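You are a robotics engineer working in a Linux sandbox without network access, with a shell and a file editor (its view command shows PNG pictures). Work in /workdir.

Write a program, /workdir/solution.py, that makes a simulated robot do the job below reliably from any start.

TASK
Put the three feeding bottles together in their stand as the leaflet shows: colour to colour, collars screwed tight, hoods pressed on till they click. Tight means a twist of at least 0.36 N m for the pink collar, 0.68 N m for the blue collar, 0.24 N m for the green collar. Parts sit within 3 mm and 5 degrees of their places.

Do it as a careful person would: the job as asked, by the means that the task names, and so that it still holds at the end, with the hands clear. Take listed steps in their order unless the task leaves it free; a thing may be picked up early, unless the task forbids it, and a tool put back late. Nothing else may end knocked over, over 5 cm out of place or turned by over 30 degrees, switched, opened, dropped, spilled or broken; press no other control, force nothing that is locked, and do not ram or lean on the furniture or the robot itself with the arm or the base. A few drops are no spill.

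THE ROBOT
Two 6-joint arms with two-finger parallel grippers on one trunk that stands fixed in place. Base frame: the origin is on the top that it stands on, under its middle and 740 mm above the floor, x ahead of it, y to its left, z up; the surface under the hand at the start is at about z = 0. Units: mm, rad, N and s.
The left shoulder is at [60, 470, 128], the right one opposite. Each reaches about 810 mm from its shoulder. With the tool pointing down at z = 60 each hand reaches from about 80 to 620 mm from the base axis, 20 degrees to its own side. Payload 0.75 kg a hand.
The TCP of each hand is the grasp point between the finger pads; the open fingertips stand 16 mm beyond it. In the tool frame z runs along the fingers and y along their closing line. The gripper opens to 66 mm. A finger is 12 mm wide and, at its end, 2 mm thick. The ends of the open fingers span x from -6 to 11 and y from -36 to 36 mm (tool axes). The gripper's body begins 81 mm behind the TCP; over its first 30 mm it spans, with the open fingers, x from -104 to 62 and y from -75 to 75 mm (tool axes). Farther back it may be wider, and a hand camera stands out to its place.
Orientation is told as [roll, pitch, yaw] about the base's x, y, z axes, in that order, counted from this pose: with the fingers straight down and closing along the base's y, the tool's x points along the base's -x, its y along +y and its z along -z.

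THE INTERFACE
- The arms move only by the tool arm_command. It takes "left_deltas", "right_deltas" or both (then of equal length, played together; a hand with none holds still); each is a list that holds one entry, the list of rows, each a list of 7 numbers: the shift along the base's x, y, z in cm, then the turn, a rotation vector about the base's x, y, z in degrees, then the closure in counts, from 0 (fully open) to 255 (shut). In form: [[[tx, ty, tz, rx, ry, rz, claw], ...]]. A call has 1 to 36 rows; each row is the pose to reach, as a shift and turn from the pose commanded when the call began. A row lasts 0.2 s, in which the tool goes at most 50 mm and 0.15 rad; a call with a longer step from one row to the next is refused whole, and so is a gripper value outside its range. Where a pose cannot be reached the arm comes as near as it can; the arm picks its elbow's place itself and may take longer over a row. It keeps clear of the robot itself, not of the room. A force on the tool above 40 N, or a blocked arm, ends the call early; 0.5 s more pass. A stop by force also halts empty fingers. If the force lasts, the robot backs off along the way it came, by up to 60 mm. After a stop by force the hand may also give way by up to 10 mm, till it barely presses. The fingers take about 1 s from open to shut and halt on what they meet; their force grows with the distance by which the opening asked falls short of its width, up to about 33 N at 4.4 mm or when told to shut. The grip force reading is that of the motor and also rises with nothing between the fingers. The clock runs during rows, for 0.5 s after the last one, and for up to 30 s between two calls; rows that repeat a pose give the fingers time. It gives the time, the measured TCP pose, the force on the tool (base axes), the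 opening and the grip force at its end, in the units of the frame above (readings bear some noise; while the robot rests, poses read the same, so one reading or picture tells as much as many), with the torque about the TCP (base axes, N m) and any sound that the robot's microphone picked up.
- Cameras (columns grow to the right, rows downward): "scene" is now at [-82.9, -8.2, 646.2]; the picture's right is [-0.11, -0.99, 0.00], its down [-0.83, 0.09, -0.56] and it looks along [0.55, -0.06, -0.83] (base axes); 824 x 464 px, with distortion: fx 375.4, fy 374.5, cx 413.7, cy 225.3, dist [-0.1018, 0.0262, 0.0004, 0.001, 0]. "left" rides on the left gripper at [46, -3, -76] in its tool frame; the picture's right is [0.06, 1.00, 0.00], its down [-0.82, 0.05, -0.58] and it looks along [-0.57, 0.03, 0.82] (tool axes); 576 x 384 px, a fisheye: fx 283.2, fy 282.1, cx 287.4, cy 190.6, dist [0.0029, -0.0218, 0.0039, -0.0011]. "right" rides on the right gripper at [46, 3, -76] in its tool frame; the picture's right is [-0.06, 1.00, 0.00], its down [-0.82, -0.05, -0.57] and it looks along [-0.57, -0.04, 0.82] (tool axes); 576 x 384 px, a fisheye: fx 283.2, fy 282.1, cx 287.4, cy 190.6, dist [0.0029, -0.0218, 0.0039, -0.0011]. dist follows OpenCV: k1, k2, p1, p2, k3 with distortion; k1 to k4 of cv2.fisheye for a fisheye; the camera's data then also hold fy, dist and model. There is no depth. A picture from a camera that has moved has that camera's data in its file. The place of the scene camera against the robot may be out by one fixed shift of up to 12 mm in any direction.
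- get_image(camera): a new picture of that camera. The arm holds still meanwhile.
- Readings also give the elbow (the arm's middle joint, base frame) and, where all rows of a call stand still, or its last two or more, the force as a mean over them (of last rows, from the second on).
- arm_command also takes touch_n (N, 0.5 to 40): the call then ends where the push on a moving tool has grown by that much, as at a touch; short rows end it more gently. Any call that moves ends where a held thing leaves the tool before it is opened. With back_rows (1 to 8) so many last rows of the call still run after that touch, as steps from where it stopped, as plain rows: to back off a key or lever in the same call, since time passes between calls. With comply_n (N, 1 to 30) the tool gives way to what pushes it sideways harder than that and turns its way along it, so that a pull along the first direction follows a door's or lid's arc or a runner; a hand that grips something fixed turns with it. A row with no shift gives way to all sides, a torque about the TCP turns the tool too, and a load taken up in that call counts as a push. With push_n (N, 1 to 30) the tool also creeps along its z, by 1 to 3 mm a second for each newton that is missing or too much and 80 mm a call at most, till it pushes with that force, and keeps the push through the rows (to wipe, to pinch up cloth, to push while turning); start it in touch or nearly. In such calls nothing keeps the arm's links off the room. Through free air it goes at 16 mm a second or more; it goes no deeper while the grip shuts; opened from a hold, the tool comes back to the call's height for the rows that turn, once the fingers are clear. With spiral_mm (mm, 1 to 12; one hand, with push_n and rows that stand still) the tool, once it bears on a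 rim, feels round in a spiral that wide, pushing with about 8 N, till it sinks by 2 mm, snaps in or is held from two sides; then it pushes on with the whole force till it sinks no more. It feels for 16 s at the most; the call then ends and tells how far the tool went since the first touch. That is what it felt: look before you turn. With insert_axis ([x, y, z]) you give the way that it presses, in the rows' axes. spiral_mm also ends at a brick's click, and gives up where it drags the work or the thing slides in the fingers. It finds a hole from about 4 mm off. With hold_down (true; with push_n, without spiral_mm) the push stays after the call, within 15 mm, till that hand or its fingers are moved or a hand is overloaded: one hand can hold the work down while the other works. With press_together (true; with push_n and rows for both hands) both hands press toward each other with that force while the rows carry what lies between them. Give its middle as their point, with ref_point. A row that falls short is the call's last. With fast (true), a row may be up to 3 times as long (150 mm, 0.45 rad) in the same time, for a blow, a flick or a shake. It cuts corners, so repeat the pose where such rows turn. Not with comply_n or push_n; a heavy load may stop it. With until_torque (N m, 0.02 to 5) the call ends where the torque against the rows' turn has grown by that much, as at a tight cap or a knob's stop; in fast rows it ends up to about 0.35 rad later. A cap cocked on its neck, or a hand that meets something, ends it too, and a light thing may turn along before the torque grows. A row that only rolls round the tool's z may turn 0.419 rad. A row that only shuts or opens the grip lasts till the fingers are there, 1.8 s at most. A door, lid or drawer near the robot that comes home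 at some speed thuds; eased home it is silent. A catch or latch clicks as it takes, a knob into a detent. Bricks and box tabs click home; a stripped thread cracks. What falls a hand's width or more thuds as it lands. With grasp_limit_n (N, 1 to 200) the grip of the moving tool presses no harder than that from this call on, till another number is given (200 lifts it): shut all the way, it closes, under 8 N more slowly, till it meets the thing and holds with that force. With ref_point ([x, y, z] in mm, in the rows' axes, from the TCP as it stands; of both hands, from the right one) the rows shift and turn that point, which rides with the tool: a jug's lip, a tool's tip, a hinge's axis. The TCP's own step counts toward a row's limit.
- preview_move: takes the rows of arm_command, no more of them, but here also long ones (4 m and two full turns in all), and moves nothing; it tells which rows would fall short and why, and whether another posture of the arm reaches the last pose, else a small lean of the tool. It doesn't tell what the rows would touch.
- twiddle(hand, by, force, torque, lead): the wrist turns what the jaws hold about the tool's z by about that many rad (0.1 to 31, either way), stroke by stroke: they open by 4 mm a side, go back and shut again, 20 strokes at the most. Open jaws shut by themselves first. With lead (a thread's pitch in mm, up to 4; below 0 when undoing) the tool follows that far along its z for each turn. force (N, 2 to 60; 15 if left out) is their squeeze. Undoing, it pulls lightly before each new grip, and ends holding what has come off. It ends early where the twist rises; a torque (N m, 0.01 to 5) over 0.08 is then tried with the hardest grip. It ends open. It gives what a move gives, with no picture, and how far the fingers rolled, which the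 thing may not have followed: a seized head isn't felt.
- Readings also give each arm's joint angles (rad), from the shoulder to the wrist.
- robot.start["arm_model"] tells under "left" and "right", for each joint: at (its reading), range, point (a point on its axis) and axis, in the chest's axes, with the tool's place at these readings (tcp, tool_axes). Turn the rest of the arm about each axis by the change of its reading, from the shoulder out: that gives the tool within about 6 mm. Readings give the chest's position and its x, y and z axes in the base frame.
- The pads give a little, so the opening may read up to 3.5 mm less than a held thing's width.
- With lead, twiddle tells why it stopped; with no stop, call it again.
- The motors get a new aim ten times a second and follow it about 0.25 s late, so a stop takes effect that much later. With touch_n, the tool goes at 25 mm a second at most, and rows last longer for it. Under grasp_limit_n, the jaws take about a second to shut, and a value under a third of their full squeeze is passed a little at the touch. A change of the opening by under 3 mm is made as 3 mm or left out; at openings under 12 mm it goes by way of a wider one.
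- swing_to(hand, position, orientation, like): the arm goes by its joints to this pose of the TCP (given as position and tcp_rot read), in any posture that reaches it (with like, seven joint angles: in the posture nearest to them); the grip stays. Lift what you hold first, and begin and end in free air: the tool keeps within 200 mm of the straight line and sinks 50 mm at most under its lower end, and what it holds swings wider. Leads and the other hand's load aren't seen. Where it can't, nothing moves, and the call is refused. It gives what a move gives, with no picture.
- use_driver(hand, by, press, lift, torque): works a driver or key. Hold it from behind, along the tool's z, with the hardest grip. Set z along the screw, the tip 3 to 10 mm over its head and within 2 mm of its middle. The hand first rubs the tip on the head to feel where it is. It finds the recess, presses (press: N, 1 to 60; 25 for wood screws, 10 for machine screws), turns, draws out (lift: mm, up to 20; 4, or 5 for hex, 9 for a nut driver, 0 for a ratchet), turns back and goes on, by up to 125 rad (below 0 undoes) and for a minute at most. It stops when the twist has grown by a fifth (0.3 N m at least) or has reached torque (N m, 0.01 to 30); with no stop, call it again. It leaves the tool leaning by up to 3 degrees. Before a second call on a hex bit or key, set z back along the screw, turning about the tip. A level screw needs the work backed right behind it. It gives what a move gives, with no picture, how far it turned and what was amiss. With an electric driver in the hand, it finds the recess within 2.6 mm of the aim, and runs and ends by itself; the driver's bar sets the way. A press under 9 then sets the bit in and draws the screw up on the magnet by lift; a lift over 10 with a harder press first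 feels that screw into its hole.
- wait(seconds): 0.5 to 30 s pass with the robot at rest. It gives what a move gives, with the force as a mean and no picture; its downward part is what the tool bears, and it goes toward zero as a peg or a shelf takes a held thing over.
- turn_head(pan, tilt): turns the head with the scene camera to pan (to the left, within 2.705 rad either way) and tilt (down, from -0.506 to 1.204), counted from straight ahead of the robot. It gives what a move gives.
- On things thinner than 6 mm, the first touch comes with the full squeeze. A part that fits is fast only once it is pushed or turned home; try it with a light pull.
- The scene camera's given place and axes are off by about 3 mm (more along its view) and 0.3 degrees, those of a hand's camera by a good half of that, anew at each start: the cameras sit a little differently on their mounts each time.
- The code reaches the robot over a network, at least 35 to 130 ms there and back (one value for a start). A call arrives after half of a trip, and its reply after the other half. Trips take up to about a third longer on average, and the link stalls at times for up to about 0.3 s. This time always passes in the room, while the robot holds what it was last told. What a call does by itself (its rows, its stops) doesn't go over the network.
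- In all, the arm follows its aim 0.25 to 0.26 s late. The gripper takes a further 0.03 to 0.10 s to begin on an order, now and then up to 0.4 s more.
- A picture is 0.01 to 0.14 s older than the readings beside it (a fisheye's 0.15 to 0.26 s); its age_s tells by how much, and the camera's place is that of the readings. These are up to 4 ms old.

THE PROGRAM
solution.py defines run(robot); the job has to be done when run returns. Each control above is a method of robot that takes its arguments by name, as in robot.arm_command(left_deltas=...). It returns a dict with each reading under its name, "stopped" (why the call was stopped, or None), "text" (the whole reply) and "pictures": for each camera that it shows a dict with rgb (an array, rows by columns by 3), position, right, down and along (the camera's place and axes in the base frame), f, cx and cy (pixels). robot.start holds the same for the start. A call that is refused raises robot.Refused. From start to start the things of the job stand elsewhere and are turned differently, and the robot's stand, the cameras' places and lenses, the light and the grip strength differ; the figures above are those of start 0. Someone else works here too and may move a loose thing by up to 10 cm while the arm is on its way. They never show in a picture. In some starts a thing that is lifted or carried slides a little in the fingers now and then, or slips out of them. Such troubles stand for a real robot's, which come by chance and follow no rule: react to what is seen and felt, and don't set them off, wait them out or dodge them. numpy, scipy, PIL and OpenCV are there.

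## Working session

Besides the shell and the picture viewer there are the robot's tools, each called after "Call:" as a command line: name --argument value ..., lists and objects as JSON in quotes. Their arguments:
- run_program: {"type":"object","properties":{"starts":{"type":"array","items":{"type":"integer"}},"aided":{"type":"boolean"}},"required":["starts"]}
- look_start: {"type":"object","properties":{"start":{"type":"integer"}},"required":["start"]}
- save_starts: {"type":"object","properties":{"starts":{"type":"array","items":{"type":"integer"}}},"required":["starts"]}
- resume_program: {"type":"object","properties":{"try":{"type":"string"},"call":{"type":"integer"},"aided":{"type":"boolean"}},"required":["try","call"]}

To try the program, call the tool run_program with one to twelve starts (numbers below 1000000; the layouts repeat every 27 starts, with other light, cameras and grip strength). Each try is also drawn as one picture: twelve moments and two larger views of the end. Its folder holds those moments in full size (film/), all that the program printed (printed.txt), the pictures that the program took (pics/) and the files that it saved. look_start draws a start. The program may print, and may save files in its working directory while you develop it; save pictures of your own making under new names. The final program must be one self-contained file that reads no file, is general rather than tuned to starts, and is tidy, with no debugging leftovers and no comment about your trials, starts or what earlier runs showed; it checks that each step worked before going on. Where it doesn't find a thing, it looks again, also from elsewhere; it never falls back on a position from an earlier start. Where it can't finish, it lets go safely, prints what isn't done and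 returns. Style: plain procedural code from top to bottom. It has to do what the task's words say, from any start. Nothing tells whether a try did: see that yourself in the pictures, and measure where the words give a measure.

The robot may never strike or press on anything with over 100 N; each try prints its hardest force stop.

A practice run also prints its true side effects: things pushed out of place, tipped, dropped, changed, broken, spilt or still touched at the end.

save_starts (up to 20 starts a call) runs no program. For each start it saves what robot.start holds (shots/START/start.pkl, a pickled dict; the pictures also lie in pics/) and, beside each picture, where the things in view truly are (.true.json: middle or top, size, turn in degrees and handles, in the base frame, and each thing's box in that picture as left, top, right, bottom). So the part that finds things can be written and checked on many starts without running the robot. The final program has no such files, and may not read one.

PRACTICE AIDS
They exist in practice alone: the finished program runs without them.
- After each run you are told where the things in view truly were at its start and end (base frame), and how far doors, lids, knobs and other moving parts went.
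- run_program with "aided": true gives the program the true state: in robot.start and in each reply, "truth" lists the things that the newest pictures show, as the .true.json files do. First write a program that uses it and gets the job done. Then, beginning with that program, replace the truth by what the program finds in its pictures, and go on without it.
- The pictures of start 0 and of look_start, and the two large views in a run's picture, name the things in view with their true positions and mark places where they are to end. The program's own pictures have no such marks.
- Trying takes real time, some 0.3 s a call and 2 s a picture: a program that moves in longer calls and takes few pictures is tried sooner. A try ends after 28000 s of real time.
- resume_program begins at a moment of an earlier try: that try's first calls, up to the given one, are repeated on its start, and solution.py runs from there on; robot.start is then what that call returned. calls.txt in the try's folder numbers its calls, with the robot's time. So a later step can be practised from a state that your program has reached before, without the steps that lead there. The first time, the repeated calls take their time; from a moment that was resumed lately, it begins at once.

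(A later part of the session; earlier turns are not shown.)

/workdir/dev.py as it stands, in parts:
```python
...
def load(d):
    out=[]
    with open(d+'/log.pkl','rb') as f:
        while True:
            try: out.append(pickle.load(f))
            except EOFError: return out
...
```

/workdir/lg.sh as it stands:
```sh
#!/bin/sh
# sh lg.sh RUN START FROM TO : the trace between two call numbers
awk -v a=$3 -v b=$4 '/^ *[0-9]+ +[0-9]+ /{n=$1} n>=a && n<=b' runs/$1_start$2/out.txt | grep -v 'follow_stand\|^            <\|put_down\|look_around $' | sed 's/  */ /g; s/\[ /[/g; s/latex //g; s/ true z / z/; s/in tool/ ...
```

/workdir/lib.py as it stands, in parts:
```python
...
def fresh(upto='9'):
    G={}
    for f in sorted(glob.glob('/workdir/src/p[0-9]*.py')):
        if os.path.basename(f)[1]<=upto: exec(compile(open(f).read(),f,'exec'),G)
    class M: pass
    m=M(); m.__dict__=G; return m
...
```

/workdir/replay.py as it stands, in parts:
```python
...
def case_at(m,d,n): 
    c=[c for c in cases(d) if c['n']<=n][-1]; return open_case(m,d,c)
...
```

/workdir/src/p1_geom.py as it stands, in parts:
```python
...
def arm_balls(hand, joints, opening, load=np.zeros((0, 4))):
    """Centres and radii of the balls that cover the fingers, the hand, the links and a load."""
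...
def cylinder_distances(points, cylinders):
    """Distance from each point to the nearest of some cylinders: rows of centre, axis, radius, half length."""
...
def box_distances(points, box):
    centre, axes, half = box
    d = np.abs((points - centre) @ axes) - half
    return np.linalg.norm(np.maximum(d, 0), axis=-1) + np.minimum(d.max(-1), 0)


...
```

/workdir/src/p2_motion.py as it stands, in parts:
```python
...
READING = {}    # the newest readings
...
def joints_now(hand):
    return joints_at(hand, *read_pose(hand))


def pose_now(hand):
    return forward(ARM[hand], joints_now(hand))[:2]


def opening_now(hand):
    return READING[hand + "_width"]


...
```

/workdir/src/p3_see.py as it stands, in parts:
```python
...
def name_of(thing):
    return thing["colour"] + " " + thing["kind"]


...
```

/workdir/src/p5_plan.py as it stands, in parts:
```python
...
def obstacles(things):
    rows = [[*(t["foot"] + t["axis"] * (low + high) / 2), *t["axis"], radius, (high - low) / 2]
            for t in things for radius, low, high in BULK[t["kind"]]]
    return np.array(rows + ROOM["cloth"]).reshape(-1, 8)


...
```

Call:
run_program --starts '[1]' --aided true

```text
start 1: the program ran to its end; ended at 37 s after 24 calls; force stops 0; side effects: none; picture: runs/021_start1/film.png
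truly, at the start (base frame, mm): bottle stand middle [475.0, -26.0, 24.0], turned 91.0 degrees; pink feeding bottle middle [414.0, 263.0, 71.0], turned 91.0 degrees; latex teat middle [614.0, -263.0, 31.0], turned 91.0 degrees; blue feeding bottle middle [407.0, -334.0, 71.0], turned 141.0 degrees; latex teat middle [621.0, -200.0, 31.0], turned -45.0 degrees; green feeding bottle middle [457.0, -214.0, 71.0], turned -133.0 degrees; latex teat middle [388.0, -49.0, 31.0], turned -163.0 degrees; pink collar middle [623.0, 65.0, 20.0], turned -42.0 degrees; pink hood middle [565.0, -389.0, 30.0], turned -21.0 degrees; blue collar middle [590.0, 234.0, 20.0], turned -14.0 degrees; blue hood middle [499.0, 294.0, 32.0], turned 37.0 degrees; green collar middle [659.0, -62.0, 20.0], turned -101.0 degrees; green hood middle [434.0, 154.0, 32.0], turned -75.0 degrees; bottle leaflet middle [195.0, -86.0, 133.0], turned 95.0 degrees; bottle mat middle [510.0, -25.0, 4.0], turned 91.0 degrees
truly, at the end (base frame, mm): bottle stand middle [475.0, -26.0, 24.0], turned 91.0 degrees; pink feeding bottle middle [414.0, 263.0, 71.0], turned 91.0 degrees; latex teat middle [614.0, -263.0, 31.0], turned 91.0 degrees; blue feeding bottle middle [407.0, -334.0, 71.0], turned 141.0 degrees; latex teat middle [621.0, -200.0, 31.0], turned -45.0 degrees; green feeding bottle middle [457.0, -214.0, 71.0], turned -133.0 degrees; latex teat middle [388.0, -49.0, 31.0], turned -163.0 degrees; pink collar middle [623.0, 65.0, 20.0], turned -42.0 degrees; pink hood middle [565.0, -389.0, 30.0], turned -21.0 degrees; blue collar middle [590.0, 234.0, 20.0], turned -14.0 degrees; blue hood middle [499.0, 294.0, 32.0], turned 37.0 degrees; green collar middle [659.0, -62.0, 20.0], turned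 -101.0 degrees; green hood middle [434.0, 154.0, 32.0], turned -75.0 degrees; bottle leaflet middle [195.0, -86.0, 133.0], turned 95.0 degrees; bottle mat middle [510.0, -25.0, 4.0], turned 91.0 degrees; orange t-shirt middle [313.0, 508.0, 32.0], its own corners (two of the hem, then the upper outer ends) [[317.0, 429.0, 1.0], [309.0, 501.0, 1.0], [411.0, 557.0, 1.0], [236.0, 453.0, 1.0]], the middle of its top edge [336.0, 592.0, 5.0], 20% lying open
```

```bash
cd /workdir; cat runs/021*/out.txt | sed "s/\['clock.*//" | cut -c1-520; tail -1 runs/021*/out.txt | cut -c200-600
```

```text
wake t 1.6 l [-0.3  0.2 -9.9] q-qc [-0.    0.01  0.02  0.   -0.01 -0.  ] r [-0.9 -0.8 -9.9] q-qc [ 0.    0.01  0.02  0.   -0.   -0.01] elbow 1.356 None [] ['stopped', 'text', 'clock', 'truth', 'pictures', 'arm_model']
placed t 6.3 l [ -0.6  -2.8 -15.3] q-qc [ 0.01  0.02  0.01 -0.    0.    0.  ] r [ -0.2   3.4 -11.5] q-qc [ 0.01  0.02  0.01 -0.   -0.    0.01] elbow 1.431 None [] ['stopped', 'text', 'clock', 'truth', 'pictures', 'arm_model']
touch t 7.3 l [ -0.4  -2.8 -15.1] q-qc [ 0.01  0.02  0.01 -0.    0.    0.  ] r [ 0.  0. -0.] q-qc [0. 0. 0. 0. 0. 0.] elbow 1.429 stopped in row 1 (right hand): the force on the tool changed by as much as was asked; the commanded pose now lies on the row's line, as far along as the tool got ["stopped in row 1 (right hand): the force on the tool changed by as much as was asked; the commanded pose now lies on the row's line, as far along as the tool got"] ['stopped', 'text', 'clock', 'truth', 'pictures', 'arm_model',
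touch t 8.3 l [ -0.4  -2.8 -15.2] q-qc [ 0.01  0.02  0.01 -0.    0.    0.  ] r [-0.  0. -0.] q-qc [0. 0. 0. 0. 0. 0.] elbow 1.428 stopped in row 1 (right hand): the force on the tool changed by as much as was asked; the commanded pose now lies on the row's line, as far along as the tool got ["stopped in row 1 (right hand): the force on the tool changed by as much as was asked; the commanded pose now lies on the row's line, as far along as the tool got"] ['stopped', 'text', 'clock', 'truth', 'pictures', 'arm_model',
touch t 9.3 l [ -0.4  -2.8 -15.2] q-qc [ 0.01  0.02  0.01 -0.    0.    0.  ] r [-0.  0. -0.] q-qc [0. 0. 0. 0. 0. 0.] elbow 1.422 stopped in row 1 (right hand): the force on the tool changed by as much as was asked; the commanded pose now lies on the row's line, as far along as the tool got ["stopped in row 1 (right hand): the force on the tool changed by as much as was asked; the commanded pose now lies on the row's line, as far along as the tool got"] ['stopped', 'text', 'clock', 'truth', 'pictures', 'arm_model',
left moved t 10.9 l [ -0.1  -5.6 -24.7] q-qc [ 0.01  0.03  0.03 -0.   -0.    0.01] r [ 0.1 -0.2 -1.3] q-qc [-0.  0.  0. -0. -0. -0.] elbow 1.426 None [] ['stopped', 'text', 'clock', 'truth', 'pictures', 'arm_model', 'stopped in row 1 (right hand)']
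swing left t 11.7 l [  1.5  -3.2 -19.5] q-qc [0.   0.03 0.02 0.   0.   0.  ] r [ 0.1 -0.2 -1.3] q-qc [-0.  0.  0. -0. -0. -0.] elbow 1.426 None [] ['stopped', 'text', 'clock', 'truth', 'pictures', 'arm_model', 'stopped in row 1 (right hand)']
swing right t 12.4 l [  1.5  -3.2 -19.1] q-qc [0.   0.03 0.02 0.   0.   0.  ] r [-0.2 -0.5 -3.6] q-qc [-0.    0.01  0.   -0.    0.   -0.  ] elbow 1.426 None [] ['stopped', 'text', 'clock', 'truth', 'pictures', 'arm_model', 'stopped in row 1 (right hand)']
preview {'stopped': None, 'text': 'right hand would fall short: row 2 (row 2: the arm is stretched; short by 344.0 mm and 0.0 rad; no clear posture reaches the last pose from here)', 'right hand would fall short': 'row 2 (row 2: the arm is stretched; short by 344.0 mm and 0.0 rad; no clear posture reaches the last pose from here)', 'truth': [{'name': 'bottle stand', 'centre': [475.0, -26.0, 24.0], 'size': [260.0, 90.0, 32.0], 'yaw': 91.0, 'tilt': 0, 'foot_top_z': [8.0, 40.0]}, {'name': 'pink feeding bottle', 'centr
at 0.45 t 14.7 l [  1.6  -3.1 -18.5] q-qc [0.   0.03 0.02 0.   0.   0.  ] r [  1.5  -3.4 -11.9] q-qc [-0.01 -0.01  0.06  0.   -0.03 -0.01] elbow 0.497 None [] ['stopped', 'text', 'clock', 'truth', 'pictures', 'arm_model', 'stopped in row 1 (right hand)']
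back t 16.6 l [  1.8  -3.2 -17.7] q-qc [ 0.    0.03  0.01  0.    0.   -0.  ] r [ -0.9   2.8 -12.8] q-qc [ 0.01  0.02  0.01 -0.01 -0.01  0.01] elbow 1.398 None [] ['stopped', 'text', 'clock', 'truth', 'pictures', 'arm_model', 'stopped in row 1 (right hand)']
at 0.35 t 18.8 l [  1.6  -2.9 -17. ] q-qc [ 0.    0.02  0.01  0.    0.   -0.  ] r [  1.6  -1.8 -10.6] q-qc [-0.    0.02  0.   -0.    0.01 -0.  ] elbow 0.335 None [] ['stopped', 'text', 'clock', 'truth', 'pictures', 'arm_model', 'stopped in row 1 (right hand)']
back t 20.9 l [  1.6  -2.8 -16.5] q-qc [ 0.    0.02  0.01  0.    0.   -0.  ] r [  0.4   1.7 -12.8] q-qc [ 0.    0.02  0.01 -0.    0.    0.  ] elbow 1.391 None [] ['stopped', 'text', 'clock', 'truth', 'pictures', 'arm_model', 'stopped in row 1 (right hand)']
at 0.27 t 23.1 l [  1.6  -2.7 -15.9] q-qc [ 0.    0.02  0.01  0.    0.   -0.  ] r [ 2.4 -1.2 -9.8] q-qc [-0.01  0.02 -0.01  0.01  0.01 -0.01] elbow 0.246 None [] ['stopped', 'text', 'clock', 'truth', 'pictures', 'arm_model', 'stopped in row 1 (right hand)']
back t 25.2 l [  1.6  -2.6 -15.5] q-qc [ 0.    0.02  0.01  0.    0.   -0.  ] r [  2.1   4.2 -12.4] q-qc [ 0.01  0.03 -0.01 -0.    0.01  0.  ] elbow 1.375 None [] ['stopped', 'text', 'clock', 'truth', 'pictures', 'arm_model', 'stopped in row 1 (right hand)']
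at 0.21 t 27.4 l [  1.7  -2.2 -15.5] q-qc [ 0.    0.02  0.01  0.    0.   -0.  ] r [ 1.6 -1.7 -9.2] q-qc [-0.   -0.01  0.06  0.   -0.02 -0.  ] elbow 0.253 None [] ['stopped', 'text', 'clock', 'truth', 'pictures', 'arm_model', 'stopped in row 1 (right hand)']
back t 29.6 l [  1.6  -2.1 -15.2] q-qc [ 0.    0.02  0.01  0.    0.   -0.  ] r [  1.8   2.5 -12.5] q-qc [ 0.    0.03 -0.    0.    0.01  0.  ] elbow 1.381 None [] ['stopped', 'text', 'clock', 'truth', 'pictures', 'arm_model', 'stopped in row 1 (right hand)']
at 0.5 t 31.5 l [  1.5  -2.1 -14.6] q-qc [ 0.    0.02  0.01  0.    0.   -0.  ] r [  1.7  -3.2 -11. ] q-qc [-0.01  0.01  0.02  0.01  0.   -0.01] elbow 0.504 None [] ['stopped', 'text', 'clock', 'truth', 'pictures', 'arm_model', 'stopped in row 1 (right hand)']
beyond t 32.6 l [  1.5  -2.1 -14.5] q-qc [ 0.    0.02  0.01  0.    0.   -0.  ] r [  8.9   3.2 -11.4] q-qc [-0.01  0.14 -0.23  0.    0.11 -0.01] elbow 0.253 None ['right hand out of reach, approached as far as the arm can: row 2 (row 2: the arm is stretched; short by 11.0 mm and 0.0 rad)'] ['stopped', 'text', 'clock', 'truth', 'pictures', 'arm_model', 'stopped in row 1 (right hand)']
return t 34.0 l [  1.5  -2.  -14.3] q-qc [ 0.    0.02  0.01  0.    0.   -0.  ] r [-11.  -13.8 -19.9] q-qc [-0.01 -0.12  0.28  0.   -0.12 -0.01] elbow 0.764 None [] ['stopped', 'text', 'clock', 'truth', 'pictures', 'arm_model', 'stopped in row 1 (right hand)']
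back t 35.9 l [  1.7  -2.  -14.1] q-qc [ 0.    0.02  0.01  0.    0.   -0.  ] r [-14.5 -13.2 -12.2] q-qc [-0.01 -0.05  0.1   0.   -0.02 -0.  ] elbow 1.484 None [] ['stopped', 'text', 'clock', 'truth', 'pictures', 'arm_model', 'stopped in row 1 (right hand)']
swing right t 36.8 l [  1.7  -1.9 -14. ] q-qc [ 0.    0.02  0.01  0.    0.   -0.  ] r [-0.9 -3.  -8.9] q-qc [-0.    0.    0.02  0.   -0.   -0.  ] elbow 1.405 None [] ['stopped', 'text', 'clock', 'truth', 'pictures', 'arm_model', 'stopped in row 1 (right hand)']
th', 'pictures', 'arm_model', 'stopped in row 1 (right hand)']
```

```bash
cd /workdir; python3 t24.py runs/020_start3 436 462 2>&1 | tail -22 | cut -c1-170; sh lg.sh 020 3 436 470 | cut -c1-200 | head -30; python3 - <<'EOF'
from dev import load
L=load('runs/020_start3'); last=None
for n,(name,k,r,_) in enumerate(L):
    for t in r.get('truth') or []:
        if 'leaflet' in t['name'] and t['centre']!=last: print(n,t['centre'],t['yaw']); last=t['centre']
EOF
```

```text
436 r 2 1.1s pos-cmd [-3.00  1.00  0.00] q [ 0.78  0.55  1.04  0.00  1.35 -0.30] q-qc [ 0.01  0.01 -0.01 -0.02  0.02 -0.03] F [-4.00 -5.00 -2.00] ['stops so far']
437 r 8 2.2s pos-cmd [ -1.00   4.00 -12.00] q [ 0.78  0.52  0.85 -0.01  1.56 -0.32] q-qc [ 0.01  0.03 -0.01 -0.01  0.01 -0.02] F [ 0.00 -0.00 -2.00] ['stops so far']
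438 l 2 1.3s pos-cmd [-13.00 -14.00  18.00] q [ 0.80  0.79  1.42  2.23  0.74 -2.46] q-qc [ 0.03 -0.01 -0.01  0.01  0.01 -0.02] F [-2.00  2.00  1.00] ['stops so far']
439 l 8 2.2s pos-cmd [-13.00 -16.00  13.00] q [ 0.72  0.59  1.73  2.23  0.87 -2.56] q-qc [ 0.04 -0.01 -0.02  0.01  0.00 -0.01] F [ 4.00 -5.00 -3.00] ['stops so far']
440 r 13 3.3s pos-cmd [2.00 3.00 8.00] q [ 0.09 -0.39  1.90  0.02  1.55 -1.10] q-qc [ 0.01  0.00 -0.03 -0.00  0.02 -0.02] F [4.00 1.00 2.00] ['stops so far']
444 l 7 3.2s pos-cmd [ -7.00 -13.00  15.00] q [ 0.92  0.44  1.78  2.24  0.62 -2.47] q-qc [ 0.02  0.00 -0.03 -0.00  0.00 -0.01] F [ 4.00 -6.00 -2.00] ['stops so far']
448 l 7 2.9s pos-cmd [  2.00 -10.00  50.00] q [ 0.97  0.62  1.46  2.22  0.53 -2.42] q-qc [ 0.00 -0.04 -0.05  0.00  0.02 -0.03] F [-0.00  4.00 11.00] ['stops so far']
449 l 2 1.1s pos-cmd [ -3.00 -16.00  63.00] q [ 0.96  0.61  1.50  2.21  0.59 -2.41] q-qc [ 0.02 -0.05 -0.06  0.02  0.02 -0.02] F [ 2.00 -4.00 15.00] ['stops so far']
450 l 2 1.0s pos-cmd [ -4.00 -18.00  70.00] q [ 0.95  0.59  1.52  2.21  0.62 -2.42] q-qc [ 0.02 -0.06 -0.07  0.02  0.02 -0.03] F [ 2.00 -4.00 16.00] ['stops so far']
451 l 2 2.0s pos-cmd [ -1.00 -16.00  71.00] q [ 0.94  0.59  1.52  2.21  0.62 -2.41] q-qc [ 0.01 -0.06 -0.06  0.02  0.03 -0.02] F [ 2.00 -2.00 18.00] ['stops so far']
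452 l 2 1.0s pos-cmd [ -1.00 -16.00  71.00] q [ 0.94  0.59  1.52  2.21  0.62 -2.41] q-qc [ 0.01 -0.06 -0.06  0.02  0.03 -0.02] F [ 2.00 -1.00 18.00] ['stops so far']
453 l 2 1.3s pos-cmd [ -1.00 -16.00  70.00] q [ 0.94  0.59  1.52  2.21  0.62 -2.41] q-qc [ 0.01 -0.06 -0.06  0.02  0.03 -0.02] F [ 2.00 -0.00 18.00] ['stops so far']
454 l 9 2.4s pos-cmd [-13.00 -18.00  15.00] q [ 0.86  0.39  1.82  2.20  0.81 -2.49] q-qc [ 0.04  0.00 -0.04  0.01 -0.01 -0.00] F [ 3.00 -5.00 -1.00] ['stops so far']
455 l 6 2.1s pos-cmd [-10.00 -11.00  27.00] q [ 0.92  0.43  1.78  2.24  0.62 -2.48] q-qc [ 0.02 -0.03 -0.02 -0.00  0.00 -0.01] F [-1.00  1.00  0.00] ['stops so far']
459 l 8 3.1s pos-cmd [  3.00 -10.00  51.00] q [ 0.97  0.62  1.46  2.21  0.53 -2.41] q-qc [-0.00 -0.04 -0.05  0.00  0.02 -0.02] F [-1.00  4.00 11.00] ['stops so far']
460 l 2 1.1s pos-cmd [ -1.00 -15.00  64.00] q [ 0.96  0.60  1.50  2.23  0.59 -2.42] q-qc [ 0.01 -0.05 -0.06  0.03  0.02 -0.03] F [ 3.00 -3.00 15.00] ['stops so far']
461 l 2 1.0s pos-cmd [ -1.00 -16.00  70.00] q [ 0.95  0.60  1.52  2.22  0.62 -2.42] q-qc [ 0.01 -0.06 -0.06  0.04  0.03 -0.04] F [ 3.00 -2.00 18.00] ['stops so far']
462 l 2 2.0s pos-cmd [  2.00 -14.00  71.00] q [ 0.94  0.59  1.52  2.22  0.62 -2.42] q-qc [ 0.01 -0.06 -0.06  0.04  0.03 -0.03] F [ 4.00 -0.00 18.00] ['stops so far']
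 443 737 screw_collar <green ring [365.9 -113.1 19.5] 1°> plan(right tilt 18 first 152 stroke 110 hold h82 tilt 76 merit 22)
 450 745 settle -> [2.1 0.9 -63.8] F [2.5 -3.5 16.2] w 66.0 
 452 748 close_on X left bottle F [2.0 -0.9 17.5] w 43.6
Setback: the left hand didn't get hold of the bottle
 452 748 recover 
 454 752 screw_collar <green ring [365.8 -113.5 19.5] 1°> plan(right tilt 18 first 152 stroke 110 hold h82 tilt 76 merit 22)
 461 759 settle -> [0.8 0.6 -64.2] F [3.3 -2.4 17.6] w 64.0 
 463 762 close_on X left bottle F [3.8 0.0 17.6] w 43.2
Setback: the left hand didn't get hold of the bottle
 463 762 recover 
 465 766 screw_collar <green ring [365.9 -113.6 19.7] 1°> plan(right tilt 18 first 152 stroke 110 hold h82 tilt 76 merit 22)
0 [196.0, -7.0, 133.0] 90.0
969 [188.0, -9.0, 133.0] 92.0
970 [174.0, -33.0, 133.0] 96.0
```

```bash
cd /workdir; cat > t26.py <<'EOF'
from replay import *; from lib import *
np.set_printoptions(precision=1,suppress=True,linewidth=200)
m=fresh('6'); d=sys.argv[1]; n=int(sys.argv[2]); h=sys.argv[3]
V,T=case_at(m,d,n); L=load(d); m.READING.update(L[n][2])
c,r=m.arm_balls(h,m.joints_now(h),m.opening_now(h))
for t in m.THINGS:
    g=m.cylinder_distances(c,m.obstacles([t])[:len(m.BULK[t['kind']])])-r
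    if g.min()<15: print(m.name_of(t),t['foot'],'gap %.0f ball %d'%(g.min(),g.argmin()),c[g.argmin()])
for b in('leaflet','easel','mat'):
    g=m.box_distances(c,m.ROOM[b])-r; print(b,'gap %.0f ball %d'%(g.min(),g.argmin()),c[g.argmin()],r[g.argmin()])
print(m.ROOM['leaflet'][0],[ (t['centre'],t['yaw']) for t in T if 'leaflet' in t['name']][:1],m.pose_now(h)[0])
EOF
python3 t26.py runs/020_start3 450 left 2>&1 | tail; ls runs/020_start3/film
```

```text
  File "/workdir/replay.py", line 63, in case_at
    c=[c for c in cases(d) if c['n']<=n][-1]; return open_case(m,d,c)
                                                     ~~~~~~~~~^^^^^^^
  File "/workdir/replay.py", line 55, in open_case
    L=LOGS[d]; set_state(m,pickle.loads(c['state'])); V=[]; T=[]; n=c['n']
               ~~~~~~~~~^^^^^^^^^^^^^^^^^^^^^^^^^^^^
  File "/workdir/replay.py", line 49, in set_state
    elif isinstance(v,list): G[k][:]=v
                             ~^^^
KeyError: 'NOT_FOUND'
00_0s.png
01_810s.png
02_974s.png
03_1054s.png
04_1106s.png
05_1139s.png
06_1174s.png
07_1205s.png
08_1257s.png
09_1287s.png
10_1327s.png
11_1372s.png
```

```bash
cd /workdir; sed -i "s/fresh('6')/fresh()/" t26.py; python3 t26.py runs/020_start3 450 left 2>&1 | tail; sh lg.sh 020 3 470 530 | cut -c1-150 | grep -v "^Setback\|recover" | head -14
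```

```text
green collar [ 365.4 -113.1  137.0] gap 3 ball 1 [ 397.8 -105.4  167.6]
latex teat [ 365.6 -113.6  138.5] gap 12 ball 1 [ 397.8 -105.4  167.6]
blue collar [446.0 -85.4 131.0] gap 11 ball 6 [402.6 -64.7 161.1]
leaflet gap 68 ball 36 [215.1 264.2 318.0] 44.0
easel gap 48 ball 34 [257.0 205.6 274.7] 30.0
mat gap 106 ball 25 [354.4 -17.7 131.2] 17.0
[207.5   0.4 133.0] [([196.0, -7.0, 133.0], 90.0)] [ 362.6 -106.7  169.2]
 472 773 settle -> [-1.2 -0.7 -63.8] F [3.4 -3.4 16.1] w 66.0 
 474 776 close_on X left bottle F [3.3 -0.1 16.0] w 41.9
 476 780 screw_collar <green ring [365.8 -113.9 19.8] 1°> plan(right tilt 18 first 152 stroke 110 hold h82 tilt 76 merit 22)
 483 787 settle -> [0.4 0.9 -63.4] F [2.6 -3.0 16.6] w 66.0 
 485 790 close_on X left bottle F [3.3 -2.1 18.5] w 44.6
 487 794 screw_collar <green ring [365.7 -113.8 19.5] 1°> plan(right tilt 18 first 152 stroke 110 hold h82 tilt 76 merit 22)
 494 801 settle -> [-1.6 -0.9 -64.3] F [2.4 -1.3 16.3] w 64.7 
 496 804 close_on X left bottle F [1.6 0.8 17.7] w 41.6
 498 808 screw_collar <green ring [365.4 -114.3 19.4] 1°> plan(right tilt 18 first 152 stroke 110 hold h82 tilt 76 merit 22)
 505 815 settle -> [1.4 1.7 -63.7] F [3.3 -2.4 16.7] w 66.0 
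 507 818 close_on X left bottle F [1.6 0.4 16.5] w 44.2
 509 822 screw_collar <green ring [365.6 -114.4 19.4] 1°> plan(right tilt 18 first 152 stroke 110 hold h82 tilt 76 merit 22)
 516 829 settle -> [2.1 2.1 -63.6] F [2.1 -3.9 17.2] w 64.7 
 518 832 close_on X left bottle F [0.9 -0.5 18.0] w 44.2
```

View /workdir/runs/020_start3/film/01_810s.png

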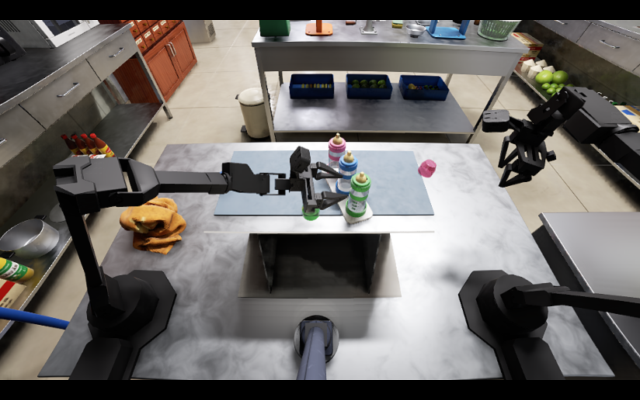

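```bash
cd /workdir; cat t21.py; cat tp.py; cat why.py; sh lg.sh 020 2 520 580 | cut -c1-190
```

```text
from replay import *; from lib import *
np.set_printoptions(precision=1,suppress=True,floatmode='fixed')
m=fresh(); R={}
def rel(part,top,T):
    a,b=true_of(m,part,T),true_of(m,top,T)
    return None if not(a and b) else (m.middle_of(part)-m.middle_of(top))-(np.array(a['centre'])-b['centre'])
for s in range(10):
    d=f'runs/020_start{s}'
    for c in cases(d):
        if 'hover_over' not in c['by'] or 'recover' in c['by']: continue
        V,T=open_case(m,d,c); h=c['hand']; part=m.HELD[h][0][0]; m.track_held(h); k=m.PARTS.index(part['kind'])
        ring=min(m.rings(),key=lambda r:np.linalg.norm((r['foot']-part['foot'])[:2])); st=m.stack_of(ring['colour'])
        if np.linalg.norm((ring['foot']-part['foot'])[:2])>15 or len(st)!=k or k==0: continue
        try: m.follow_stand(V,V[1]); m.check_hold(h,V[0])
        except m.Setback: continue
        e0=rel(part,st[-1],T)
        if e0 is None or true_of(m,part,T)['tilt']>10: continue
        for v in V[1:]: v['play']=2.5
        axes=m.pose_now(h)[1]
        m.adjust([([part],[2,0.7,2,0.7,2,0.7],axes),(st,[3,3,2,0.7,0.7,0.01],m.LEVEL)],V,(4,3,2))
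        e1=rel(part,st[-1],T); R.setdefault(part['kind'],[]).append((e0,e1))
        if len(sys.argv)>1 and part['kind']==sys.argv[1]: print(s,c['n'],h,'t%.0f'%m.lean_of(-axes[:,2]),e0,e1,' '.join('%.2f/%.1f'%m.support([t],[v]) for t in (part,st[-1]) for v in V))
for k,v in R.items():
    v=np.array(v); print(k,len(v),'old',v[:,0].mean(0),v[:,0].std(0),np.sort(np.linalg.norm(v[:,0,:2],axis=1))[-4:],'new',v[:,1].mean(0),v[:,1].std(0),np.sort(np.linalg.norm(v[:,1,:2],axis=1))[-4:])
from lib import *
np.set_printoptions(precision=0,suppress=True,linewidth=200)
for s in [int(a) for a in sys.argv[1:]] or range(27):
    m=fresh('5'); T=start_truth(s); m.THINGS[:]=true_things(m,T); m.ROOM.update(true_room(m,T)); t0=time.process_time()
    st=m.best_stand_place()
    if st is None: print(s,'NO PLACE'); continue
    d=st[2]['foot']-st[0]['foot']; print(s,st[1]['foot'][:2],round(np.degrees(np.arctan2(d[1],d[0]))),'t %.0f'%(time.process_time()-t0),end=' ')
    for t in m.loose_parts():
      if m.in_the_way(t,st):
        p=m.waiting_place(t,st) or m.waiting_place(t,st,True); print('|',m.name_of(t),m.middle_of(t)[:2],round(m.lean_of(t['axis'])),'->',None if p is None else '%s %d'%(p['foot'][:2],round(m.lean_of(p['axis']))),end=' ')
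        if p: t.update(p)
    L=m.stand_link(st); print('link %.0f'%L[0],L[1],*['%s%d/%d/%d'%(p['turner'][0],p['tilt'],p['stroke'],p['hold_merit']) if p else None for p in [m.screw_plan(r,m.filled(st)+[t for t in m.THINGS if t['kind']=='hood']) for r in st]],flush=True)
from lib import *
np.set_printoptions(precision=1,suppress=True,linewidth=200)
def why(m,h,t,things=None,n=4,tilts=None):
    ti,he=m.combinations(np.arange(-22,151,2.5) if tilts is None else tilts,np.arange(0,360,2.5)); axes=m.frame_of(t['axis'])@m.tool_axes(he,ti); tcp=m.grip_tcp(t,axes)
    st=np.array([tcp,tcp-70*axes[...,2],tcp+m.LIFT[t['kind']]*m.UP]); q=m.inverse(m.ARM[h],st,axes); room=m.joint_room(q); ok=room.min(0)>-0.2
    if not ok.any(): print('  ',h,'out of reach'); return
    q=q[:,ok]; room=room[:,ok]; C,r=m.arm_balls(h,q,m.OPENING[t['kind']])
    lf=np.minimum(m.box_distances(C,m.ROOM['leaflet']),m.box_distances(C,m.ROOM['easel']))-r; fl=np.minimum(C[...,2],m.box_distances(C,m.ROOM['mat']))-r
    th=m.cylinder_distances(C,m.obstacles(m.without(things or m.THINGS,[t])))-r
    sc=np.min([room.min(0)*60+3,lf.min((0,2))-4,fl.min((0,2))*2+2,th.min((0,2))],0)
    for i in np.argsort(-sc)[:n]: print('  ',h,'tilt',ti[ok][i],'head',he[ok][i],'room',(room[:,i]*100).round(0),'elbow',q[0,i,2].round(2),'leaf %.0f ball %d'%(lf[:,i].min(),lf[:,i].min(0).argmin()),'floor %.1f ball %d'%(fl[:,i].min(),fl[:,i].min(0).argmin()),'things %.0f'%th[:,i].min())
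if __name__=='__main__':
  for s,pos in [(8,(673,-30)),(15,(655,-45)),(23,(670,-19)),(0,(665,-15)),(17,(655,53))]:
    m=fresh('5'); T=start_truth(s); m.THINGS[:]=true_things(m,T); m.ROOM.update(true_room(m,T))
    t=min(m.THINGS,key=lambda t:np.linalg.norm(m.middle_of(t)[:2]-pos)); print('---',s,m.name_of(t),m.middle_of(t),round(m.lean_of(t['axis'])),'leaflet',m.ROOM['leaflet'][0])
    for h in m.HANDS: why(m,h,t,n=3)
  for s in range(27):
    T=start_truth(s); g=lambda n:[t for t in T if n in t['name']][0]; print(s,g('leaflet')['centre'][:2],g('leaflet')['yaw'],end=' | ')
 520 902 search -> missing [('hood', 'blue')] 
 522 907 search -> missing [('hood', 'blue')] 
 524 911 search -> missing [('hood', 'blue')] 
 526 918 search -> missing [('hood', 'blue')] 
 528 924 search -> missing [('hood', 'blue')] 
 530 927 search -> missing [] 
 530 927 look_around -> missing []
 530 927 move_aside <blue hood [592.8 -88.4 56.3] 174°> <green ring [371.1 -117.8 18.8] 1°> <blue ring [451.7 -90.2 18.2] 1°> <pink ring [531.8 -62.3 17.1] 1°>
 530 927 transfer <green hood [454.3 198.2 7.8] 0°> <green hood [371.1 -117.8 146.8] 0° in green>
 531 933 pick_up left <green hood [454.3 198.2 7.8] 0°> axes(tilt 53 head -128)
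 535 938 refit -> <green hood [454.1 196.6 8.2] 0°> err [2.1 -0.3 0.5] z32 tilt 0 yaw 97 sup 0.82 
 538 943 settle -> [0.5 -0.7 -0.6] F [1.7 0.2 0.6] w 65.7 
 539 944 close_on -> left hood F [1.8 0.9 2.3] w 53.6 
 541 946 check_hold -> <green hood [454.2 194.4 63.4] 0°> err [3.3 -0.5 0.6] z87 tilt 0 yaw 100 T [14.9 0.7 16.4] [-45.4 0.5 -34.9] sup 0.87 w 53.6 
 545 950 check_hold -> <green hood [371.3 -115.2 218.5] 1°> err [0.9 1.5 1.8] z241 tilt 1 yaw 146 T [15.6 1.0 15.7] [-46.2 0.2 -33.9] sup 0.99 w 53.6 
 548 954 settle -> [-1.1 -2.0 -0.6] F [0.6 -0.6 1.3] w 53.6 
 549 956 lower -> 2.44 (aim -1) off [0.1 1.8] F [1.6 -1.0 6.6] w 53.6 
 549 956 insert -> True 
 554 960 check_seated -> <green hood [373.1 -117.9 146.2] 0° in green> err [1.1 0.1 -0.5] z171 tilt 0 yaw 146 sup 0.87 
 554 960 press_hood <green hood [373.1 -117.9 146.2] 0° in green>
 561 971 settle -> [-0.0 -0.3 -1.4] F [5.1 6.2 2.4] w 66.1 
 562 973 close_on -> right hood F [5.3 5.9 1.4] w 52.8 
 ! 568 None | snap
 574 984 move_aside <blue hood [592.8 -88.4 56.3] 174°> <green ring [371.6 -119.8 17.8] 1°> <blue ring [451.9 -91.2 17.1] 1°> <pink ring [531.7 -62.5 15.9] 1°>
 574 984 move_aside <pink bottle [404.7 365.4 26.6] 90°> <green ring [371.6 -119.8 17.8] 1°> <blue ring [451.9 -91.2 17.1] 1°> <pink ring [531.7 -62.5 15.9] 1°>
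 574 984 move_aside <pink bottle [404.7 365.4 26.6] 90°> <green ring [371.6 -119.8 17.8] 1°> <blue ring [451.9 -91.2 17.1] 1°> <pink ring [531.7 -62.5 15.9] 1°>
 574 984 move_aside <blue hood [592.8 -88.4 56.3] 174°> <green ring [371.6 -119.8 17.8] 1°> <blue ring [451.9 -91.2 17.1] 1°> <pink ring [531.7 -62.5 15.9] 1°>
 574 984 move_aside <blue hood [592.8 -88.4 56.3] 174°> <green ring [371.6 -119.8 17.8] 1°> <blue ring [451.9 -91.2 17.1] 1°> <pink ring [531.7 -62.5 15.9] 1°>
Not done: the bottle of the pink bottle isn't in place
Not done: the teat of the pink bottle isn't in place
Not done: the collar of the pink bottle isn't in place
Not done: the hood of the pink bottle isn't in place
Not done: the hood of the blue bottle isn't in place
 575 992 END ["the bottle of the pink bottle isn't in place", "the teat of the pink bottle isn't in place", "the collar of the pink bottle isn't in place", "the hood of t
```

```bash
cd /workdir; sh lg.sh 020 2 455 519 | cut -c1-190; python3 t21.py teat 2>&1 | tail -40 | cut -c1-150
```

```text
 456 777 search -> missing [('hood', 'blue')] 
 458 781 search -> missing [('hood', 'blue')] 
 460 784 search -> missing [('hood', 'blue')] 
 462 789 search -> missing [('hood', 'blue')] 
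 464 794 search -> missing [('hood', 'blue')] 
 466 800 search -> missing [('hood', 'blue')] 
 468 806 search -> missing [('hood', 'blue')] 
 470 810 search -> missing [] 
 470 810 look_around -> missing []
 470 810 move_aside <blue hood [593.7 -89.5 56.1] 174°> <green ring [372.1 -117.6 18.1] 1°> <blue ring [452.7 -90.1 17.4] 1°> <pink ring [532.9 -62.4 16.3] 1°>
 470 810 transfer <blue hood [593.7 -89.5 56.1] 174°> <blue hood [380.8 -330.0 35.0] 90°>
 471 814 pick_up right <blue hood [593.7 -89.5 56.1] 174°> axes(tilt 48 head -83)
 475 817 search -> missing [('hood', 'blue')] 
 475 817 refit X <blue hood [593.7 -89.5 56.1] 174°> err [150.0 -16.2 -138.0] z170 tilt 26 yaw -170 sup 0.02
Setback: the blue hood isn't as expected
 475 817 recover 
 479 824 search -> missing [('hood', 'blue')] 
 481 827 search -> missing [('hood', 'blue')] 
 483 830 search -> missing [('hood', 'blue')] 
 485 832 search -> missing [('hood', 'blue')] 
 487 835 search -> missing [('hood', 'blue')] 
 489 839 search -> missing [('hood', 'blue')] 
 491 843 search -> missing [('hood', 'blue')] 
 493 848 search -> missing [('hood', 'blue')] 
 495 852 search -> missing [('hood', 'blue')] 
 497 858 search -> missing [('hood', 'blue')] 
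 499 865 search -> missing [] 
 499 865 look_around -> missing []
 499 865 transfer <blue hood [611.3 -89.7 37.7] 85°> <blue hood [452.1 -90.3 145.6] 0° in blue>
 500 870 pick_up right <blue hood [611.3 -89.7 37.7] 85°> axes(tilt 34 head 173)
 504 877 search -> missing [('hood', 'blue')] 
 504 877 refit X <blue hood [611.3 -89.7 37.7] 85°> err [141.1 -16.3 -130.2] z170 tilt 26 yaw -170 sup 0.01
Setback: the blue hood isn't as expected
 504 877 recover 
 508 882 search -> missing [('hood', 'blue')] 
 510 886 search -> missing [('hood', 'blue')] 
 512 889 search -> missing [('hood', 'blue')] 
 514 892 search -> missing [('hood', 'blue')] 
 516 894 search -> missing [('hood', 'blue')] 
 518 898 search -> missing [('hood', 'blue')] 
0 139 right t53 [-0.9 -2.4 -0.1] [ 0.5 -1.2 -0.4] 0.75/0.8 0.00/0.0 1.00/0.2 0.00/0.0 0.76/0.4 0.91/0.6
0 199 right t60 [-2.5 -2.0 -0.3] [-0.7  0.5 -0.5] 0.43/0.8 0.00/0.0 0.85/0.1 0.00/0.0 0.73/0.4 0.92/0.6
1 149 right t37 [ 0.7 -2.3  0.9] [-0.1 -1.7  0.6] 0.74/0.7 0.00/0.0 0.00/0.0 0.00/0.0 0.80/0.4 0.96/0.5
1 170 right t23 [0.5 0.4 1.1] [-0.3 -0.4  1.3] 1.00/0.5 1.00/0.3 0.00/0.0 0.00/0.5 0.75/0.4 0.95/0.5
2 102 right t22 [ 0.8 -0.1  2.5] [-0.0  0.3  2.6] 0.99/0.7 1.00/0.2 0.00/0.0 0.00/0.5 0.75/0.4 0.90/0.5
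2 133 right t31 [-0.0 -0.1  2.1] [0.4 0.2 2.3] 0.85/0.7 1.00/0.1 0.14/0.1 0.00/0.0 0.62/0.3 0.93/0.5
3 127 right t29 [ 0.4 -0.4  0.5] [-0.5 -0.2  0.4] 0.76/0.7 0.00/0.0 0.00/0.0 0.00/0.0 0.73/0.4 0.95/0.5
3 158 left t47 [-1.1  2.4  2.9] [-2.2  0.6  1.0] 0.77/0.9 0.00/0.0 0.40/0.3 0.00/0.0 0.81/0.4 0.93/0.6
3 181 left t40 [-0.6  2.0  2.1] [ 0.1 -0.3  0.3] 0.88/0.7 0.00/0.0 0.73/0.5 0.00/0.0 0.63/0.3 0.94/0.5
4 189 right t54 [-3.5 -1.8  2.1] [-2.0  0.5  1.1] 0.77/0.6 0.00/0.0 0.74/0.2 0.00/0.0 0.75/0.3 0.88/0.5
4 288 right t46 [-1.3 -1.5  2.6] [-1.0  0.3  1.5] 0.92/0.7 0.00/0.0 0.61/0.4 0.00/0.0 0.73/0.4 0.81/0.6
4 362 right t46 [-2.9 -3.1  3.1] [-0.3 -0.5  1.6] 0.93/0.7 0.00/0.0 0.84/0.4 0.00/0.0 0.66/0.3 0.82/0.6
4 419 right t46 [-2.3 -2.0  2.5] [-0.5  0.1  1.4] 0.91/0.8 0.00/0.0 0.75/0.4 0.00/0.0 0.67/0.3 0.82/0.6
4 465 right t45 [-2.2 -3.7  2.4] [ 0.5 -2.0  1.0] 0.77/0.7 0.00/0.0 0.67/0.4 0.00/0.0 0.69/0.3 0.77/0.6
5 126 right t32 [ 0.4 -1.4  1.7] [-0.2 -0.5  1.4] 0.81/0.7 0.00/0.0 0.00/0.0 0.00/0.0 0.73/0.4 0.90/0.4
5 146 right t23 [-1.0  0.0  2.5] [-0.7 -0.3  2.8] 1.00/0.6 0.94/0.2 0.00/0.0 0.00/0.5 0.72/0.4 0.96/0.5
5 168 left t45 [0.2 1.2 1.1] [ 0.7 -1.4  0.6] 0.97/0.7 1.00/0.2 0.60/0.6 0.00/0.0 0.57/0.3 0.96/0.3
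6 154 right t53 [-0.2 -3.2  1.5] [ 0.6 -2.1  0.8] 0.76/0.7 0.00/0.0 0.70/0.2 0.00/0.0 0.77/0.4 0.96/0.3
6 197 left t61 [-0.9  1.9  0.8] [-0.5  0.7  0.9] 0.95/0.8 0.81/0.2 0.00/0.0 0.00/0.0 0.78/0.4 1.00/0.5
7 145 right t53 [-2.5 -3.2  2.7] [ 0.1 -1.1  0.8] 0.89/0.8 0.00/0.0 0.96/0.3 0.00/0.0 0.74/0.4 0.92/0.5
7 201 right t52 [-4.8  6.9  5.7] [-5.0  4.1  8.5] 0.87/0.8 0.00/0.0 0.71/0.3 0.00/0.0 0.00/0.3 0.73/0.5
7 273 left t44 [-12.2 -15.0   7.8] [-12.1 -15.0   7.8] 0.93/0.7 0.00/0.0 0.00/0.0 0.00/0.0 0.00/0.4 0.08/0.3
8 177 right t24 [-1.1 -2.3  1.7] [-0.9 -0.4  1.9] 0.93/0.7 1.00/0.2 0.00/0.0 0.00/0.5 0.79/0.4 0.95/0.2
8 280 left t37 [-0.4  3.0  1.9] [-2.3 -0.4  1.9] 0.88/0.7 0.67/0.2 0.00/0.2 0.00/0.0 0.78/0.4 1.03/0.3
8 349 left t32 [-0.2  3.2  2.2] [-1.6 -1.0  2.4] 0.93/0.7 0.85/0.2 0.00/0.2 0.00/0.0 0.78/0.4 0.98/0.3
8 464 right t37 [-2.1 -1.1  1.5] [-1.6 -0.9  1.6] 0.74/0.7 0.00/0.0 0.88/0.3 0.00/0.0 0.67/0.4 0.87/0.5
9 146 right t21 [ 0.9 -0.7  1.8] [ 0.4 -0.3 -0.1] 0.96/0.8 0.95/0.2 0.48/0.3 0.04/0.5 0.69/0.4 0.82/0.5
9 165 right t23 [-1.8  1.2  2.8] [-2.0  1.0  2.8] 0.92/0.8 0.96/0.2 0.00/0.0 0.00/0.4 0.73/0.3 0.91/0.5
9 188 left t52 [-1.7  3.0  3.4] [-1.7  3.2  3.3] 0.78/0.9 0.00/0.0 0.00/0.2 0.00/0.0 0.82/0.3 1.03/0.5
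teat 29 old [-1.5 -0.7  2.2] [2.4 3.6 1.5] [ 4.3  4.3  8.4 19.3] new [-1.1 -0.6  1.8] [2.4 3.0 2.0] [ 2.3  3.6  6.5 19.3]
collar 17 old [-0.1  0.4  1.2] [0.6 1.5 0.9] [2.3 2.4 2.4 2.6] new [ 0.1 -0.3  0.1] [0.4 0.5 0.5] [0.8 1.0 1.0 1.3]
hood 25 old [0.0 0.2 0.6] [0.7 1.4 0.9] [2.0 2.1 2.9 3.2] new [ 0.0 -0.4  0.1] [0.7 0.7 0.6] [1.4 1.5 1.7 2.2]
```

```bash
cd /workdir; grep -n "blue hood" runs/020_start2/out.txt | head -8 | cut -c1-120; sh lg.sh 020 2 345 425 | cut -c1-175 | head -60
```

```text
8:            <blue hood [511.8 297.3   7.9] 0°> err [2.8 0.2 0.1] true z 32 tilt 0 yaw 128
173: 322   565  transfer  <blue hood [511.8 297.3   7.9] 0°> <blue hood [453.2 -90.2 147.1] 0° in blue>
174: 322   565   pick_up  left <blue hood [511.8 297.3   7.9] 0°> axes(tilt 52 head -113)
176: 326   570    refit -> <blue hood [511.7 296.7   7.2] 0°> err [ 2.7  0.7 -0.5] true z 32 tilt 0 yaw 128 sup 0.88 
179: 331   577    check_hold -> <blue hood [510.4 296.3  60.5] 1°> err [3.1 0.3 0.7] true z 84 tilt 1 yaw 127 in tool [1
180: 331   577   put_down  left <blue hood [453.2 -90.2 147.1] 0° in blue>
182: 335   581    check_hold -> <blue hood [455.9 -88.5 206.0] 1°> err [1.3 1.3 1.3] true z 229 tilt 2 yaw 163 in tool [
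189: 344   593    check_hold -> <blue hood [453.3 -88.8 171.9] 8°> err [1.3 1.1 1.0] true z 195 tilt 8 yaw 159 in tool [
 347 597 settle -> [0.4 -0.1 2.7] F [0.5 -0.3 1.2] w 53.2 
 348 598 lower -> 3.52 (aim -1) off [-0.0 -1.4] F [2.8 -2.2 9.5] w 52.8 
 349 601 wiggle -> 3.22 off [0.2 0.5] F [-3.4 4.8 4.3] w 52.8 
 350 604 wiggle -> 2.71 off [-0.1 1.3] F [-4.1 4.4 5.1] w 52.8 
 351 606 lower -> 3.49 (aim -1) off [1.1 -1.2] F [1.2 -1.1 8.9] w 52.8 
 351 606 insert -> False 
 355 607 check_hold -> <blue hood [452.8 -93.0 171.8] 6°> err [1.4 0.2 0.9] z195 tilt 6 yaw 156 T [12.1 1.2 13.1] [-50.8 -0.0 -26.6] sup 0.91 w 52.8 
 358 611 settle -> [0.0 0.5 -0.1] F [-3.4 1.9 0.5] w 52.8 
 359 612 lower -> 7.99 (aim -1) off [0.4 -0.8] F [-0.5 -0.8 10.2] w 52.8 
 360 615 wiggle -> 8.68 off [1.0 1.2] F [-5.0 4.3 5.6] w 52.8 
 361 618 wiggle -> 9.11 off [0.5 1.9] F [-3.7 4.1 4.3] w 52.8 
 361 618 insert -> False 
 365 620 check_hold -> <blue hood [453.3 -88.4 178.4] 6°> err [1.9 0.4 1.5] z201 tilt 6 yaw 154 T [12.0 1.1 12.7] [-51.6 -0.2 -25.0] sup 0.97 w 52.8 
 367 623 settle -> [-0.0 0.5 0.4] F [-4.5 3.0 -0.3] w 52.8 
 368 625 lower -> 4.20 (aim -1) off [1.3 0.5] F [1.2 -3.1 7.0] w 52.8 
 369 628 wiggle -> 3.65 off [0.6 2.0] F [-3.4 4.4 6.4] w 52.8 
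 370 630 wiggle -> 4.44 off [0.6 1.8] F [-4.2 3.4 7.1] w 52.8 
 370 630 insert -> False 
 374 632 check_hold -> <blue hood [453.5 -87.3 172.3] 10°> err [1.5 0.4 1.2] z195 tilt 10 yaw 150 T [12.2 1.2 12.8] [-50.2 0.1 -27.6] sup 0.90 w 52.8 
 376 635 settle -> [-0.5 -0.1 -0.0] F [-6.9 5.8 -0.8] w 52.8 
 377 636 lower -> 4.64 (aim -1) off [1.3 -0.5] F [-0.9 0.3 7.8] w 52.8 
 378 640 wiggle -> 4.51 off [0.9 0.4] F [-3.0 2.5 4.8] w 52.8 
 379 642 wiggle -> 4.66 off [1.0 0.3] F [-5.5 5.4 4.9] w 52.8 
 379 642 insert -> False 
 383 644 check_hold -> <blue hood [454.5 -92.0 175.8] 10°> err [0.8 0.1 1.7] z198 tilt 12 yaw 148 T [10.6 1.0 13.1] [-52.3 -0.3 -23.3] sup 0.74 w 52.8 
Setback: the blue hood doesn't go into its seat
 383 644 recover 
 ! 384 stopped in row 1 (left hand): the force on the tool changed by as much as was asked; the commanded pose now lies on the row's line, as far along as the tool got | 
 390 653 search -> missing [('hood', 'blue')] 
 392 656 search -> missing [('hood', 'blue')] 
 394 660 search -> missing [('hood', 'blue')] 
 396 662 search -> missing [('hood', 'blue')] 
 398 666 search -> missing [('hood', 'blue')] 
 400 670 search -> missing [('hood', 'blue')] 
 402 673 search -> missing [('hood', 'blue')] 
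 404 678 search -> missing [('hood', 'blue')] 
 406 683 search -> missing [('hood', 'blue')] 
 408 689 search -> missing [('hood', 'blue')] 
 410 695 search -> missing [] 
 410 695 look_around -> missing []
 410 695 move_aside <blue hood [591.0 -85.5 41.5] 111°> <green ring [372.5 -117.5 19.0] 1°> <blue ring [453.2 -90.4 18.3] 1°> <pink ring [533.5 -63.0 17.2] 1°>
 410 695 transfer <blue hood [591.0 -85.5 41.5] 111°> <blue hood [380.8 -330.0 35.0] 90°>
 411 701 pick_up right <blue hood [591.0 -85.5 41.5] 111°> axes(tilt 25 head -28)
 415 705 search -> missing [('hood', 'blue')] 
 415 705 refit X <blue hood [591.0 -85.5 41.5] 111°> err [166.6 -20.8 -137.0] z170 tilt 26 yaw -170 sup 0.00
Setback: the blue hood isn't as expected
 415 705 recover 
 419 710 search -> missing [('hood', 'blue')] 
 421 713 search -> missing [('hood', 'blue')] 
 423 716 search -> missing [('hood', 'blue')] 
 425 719 search -> missing [('hood', 'blue')] 
```

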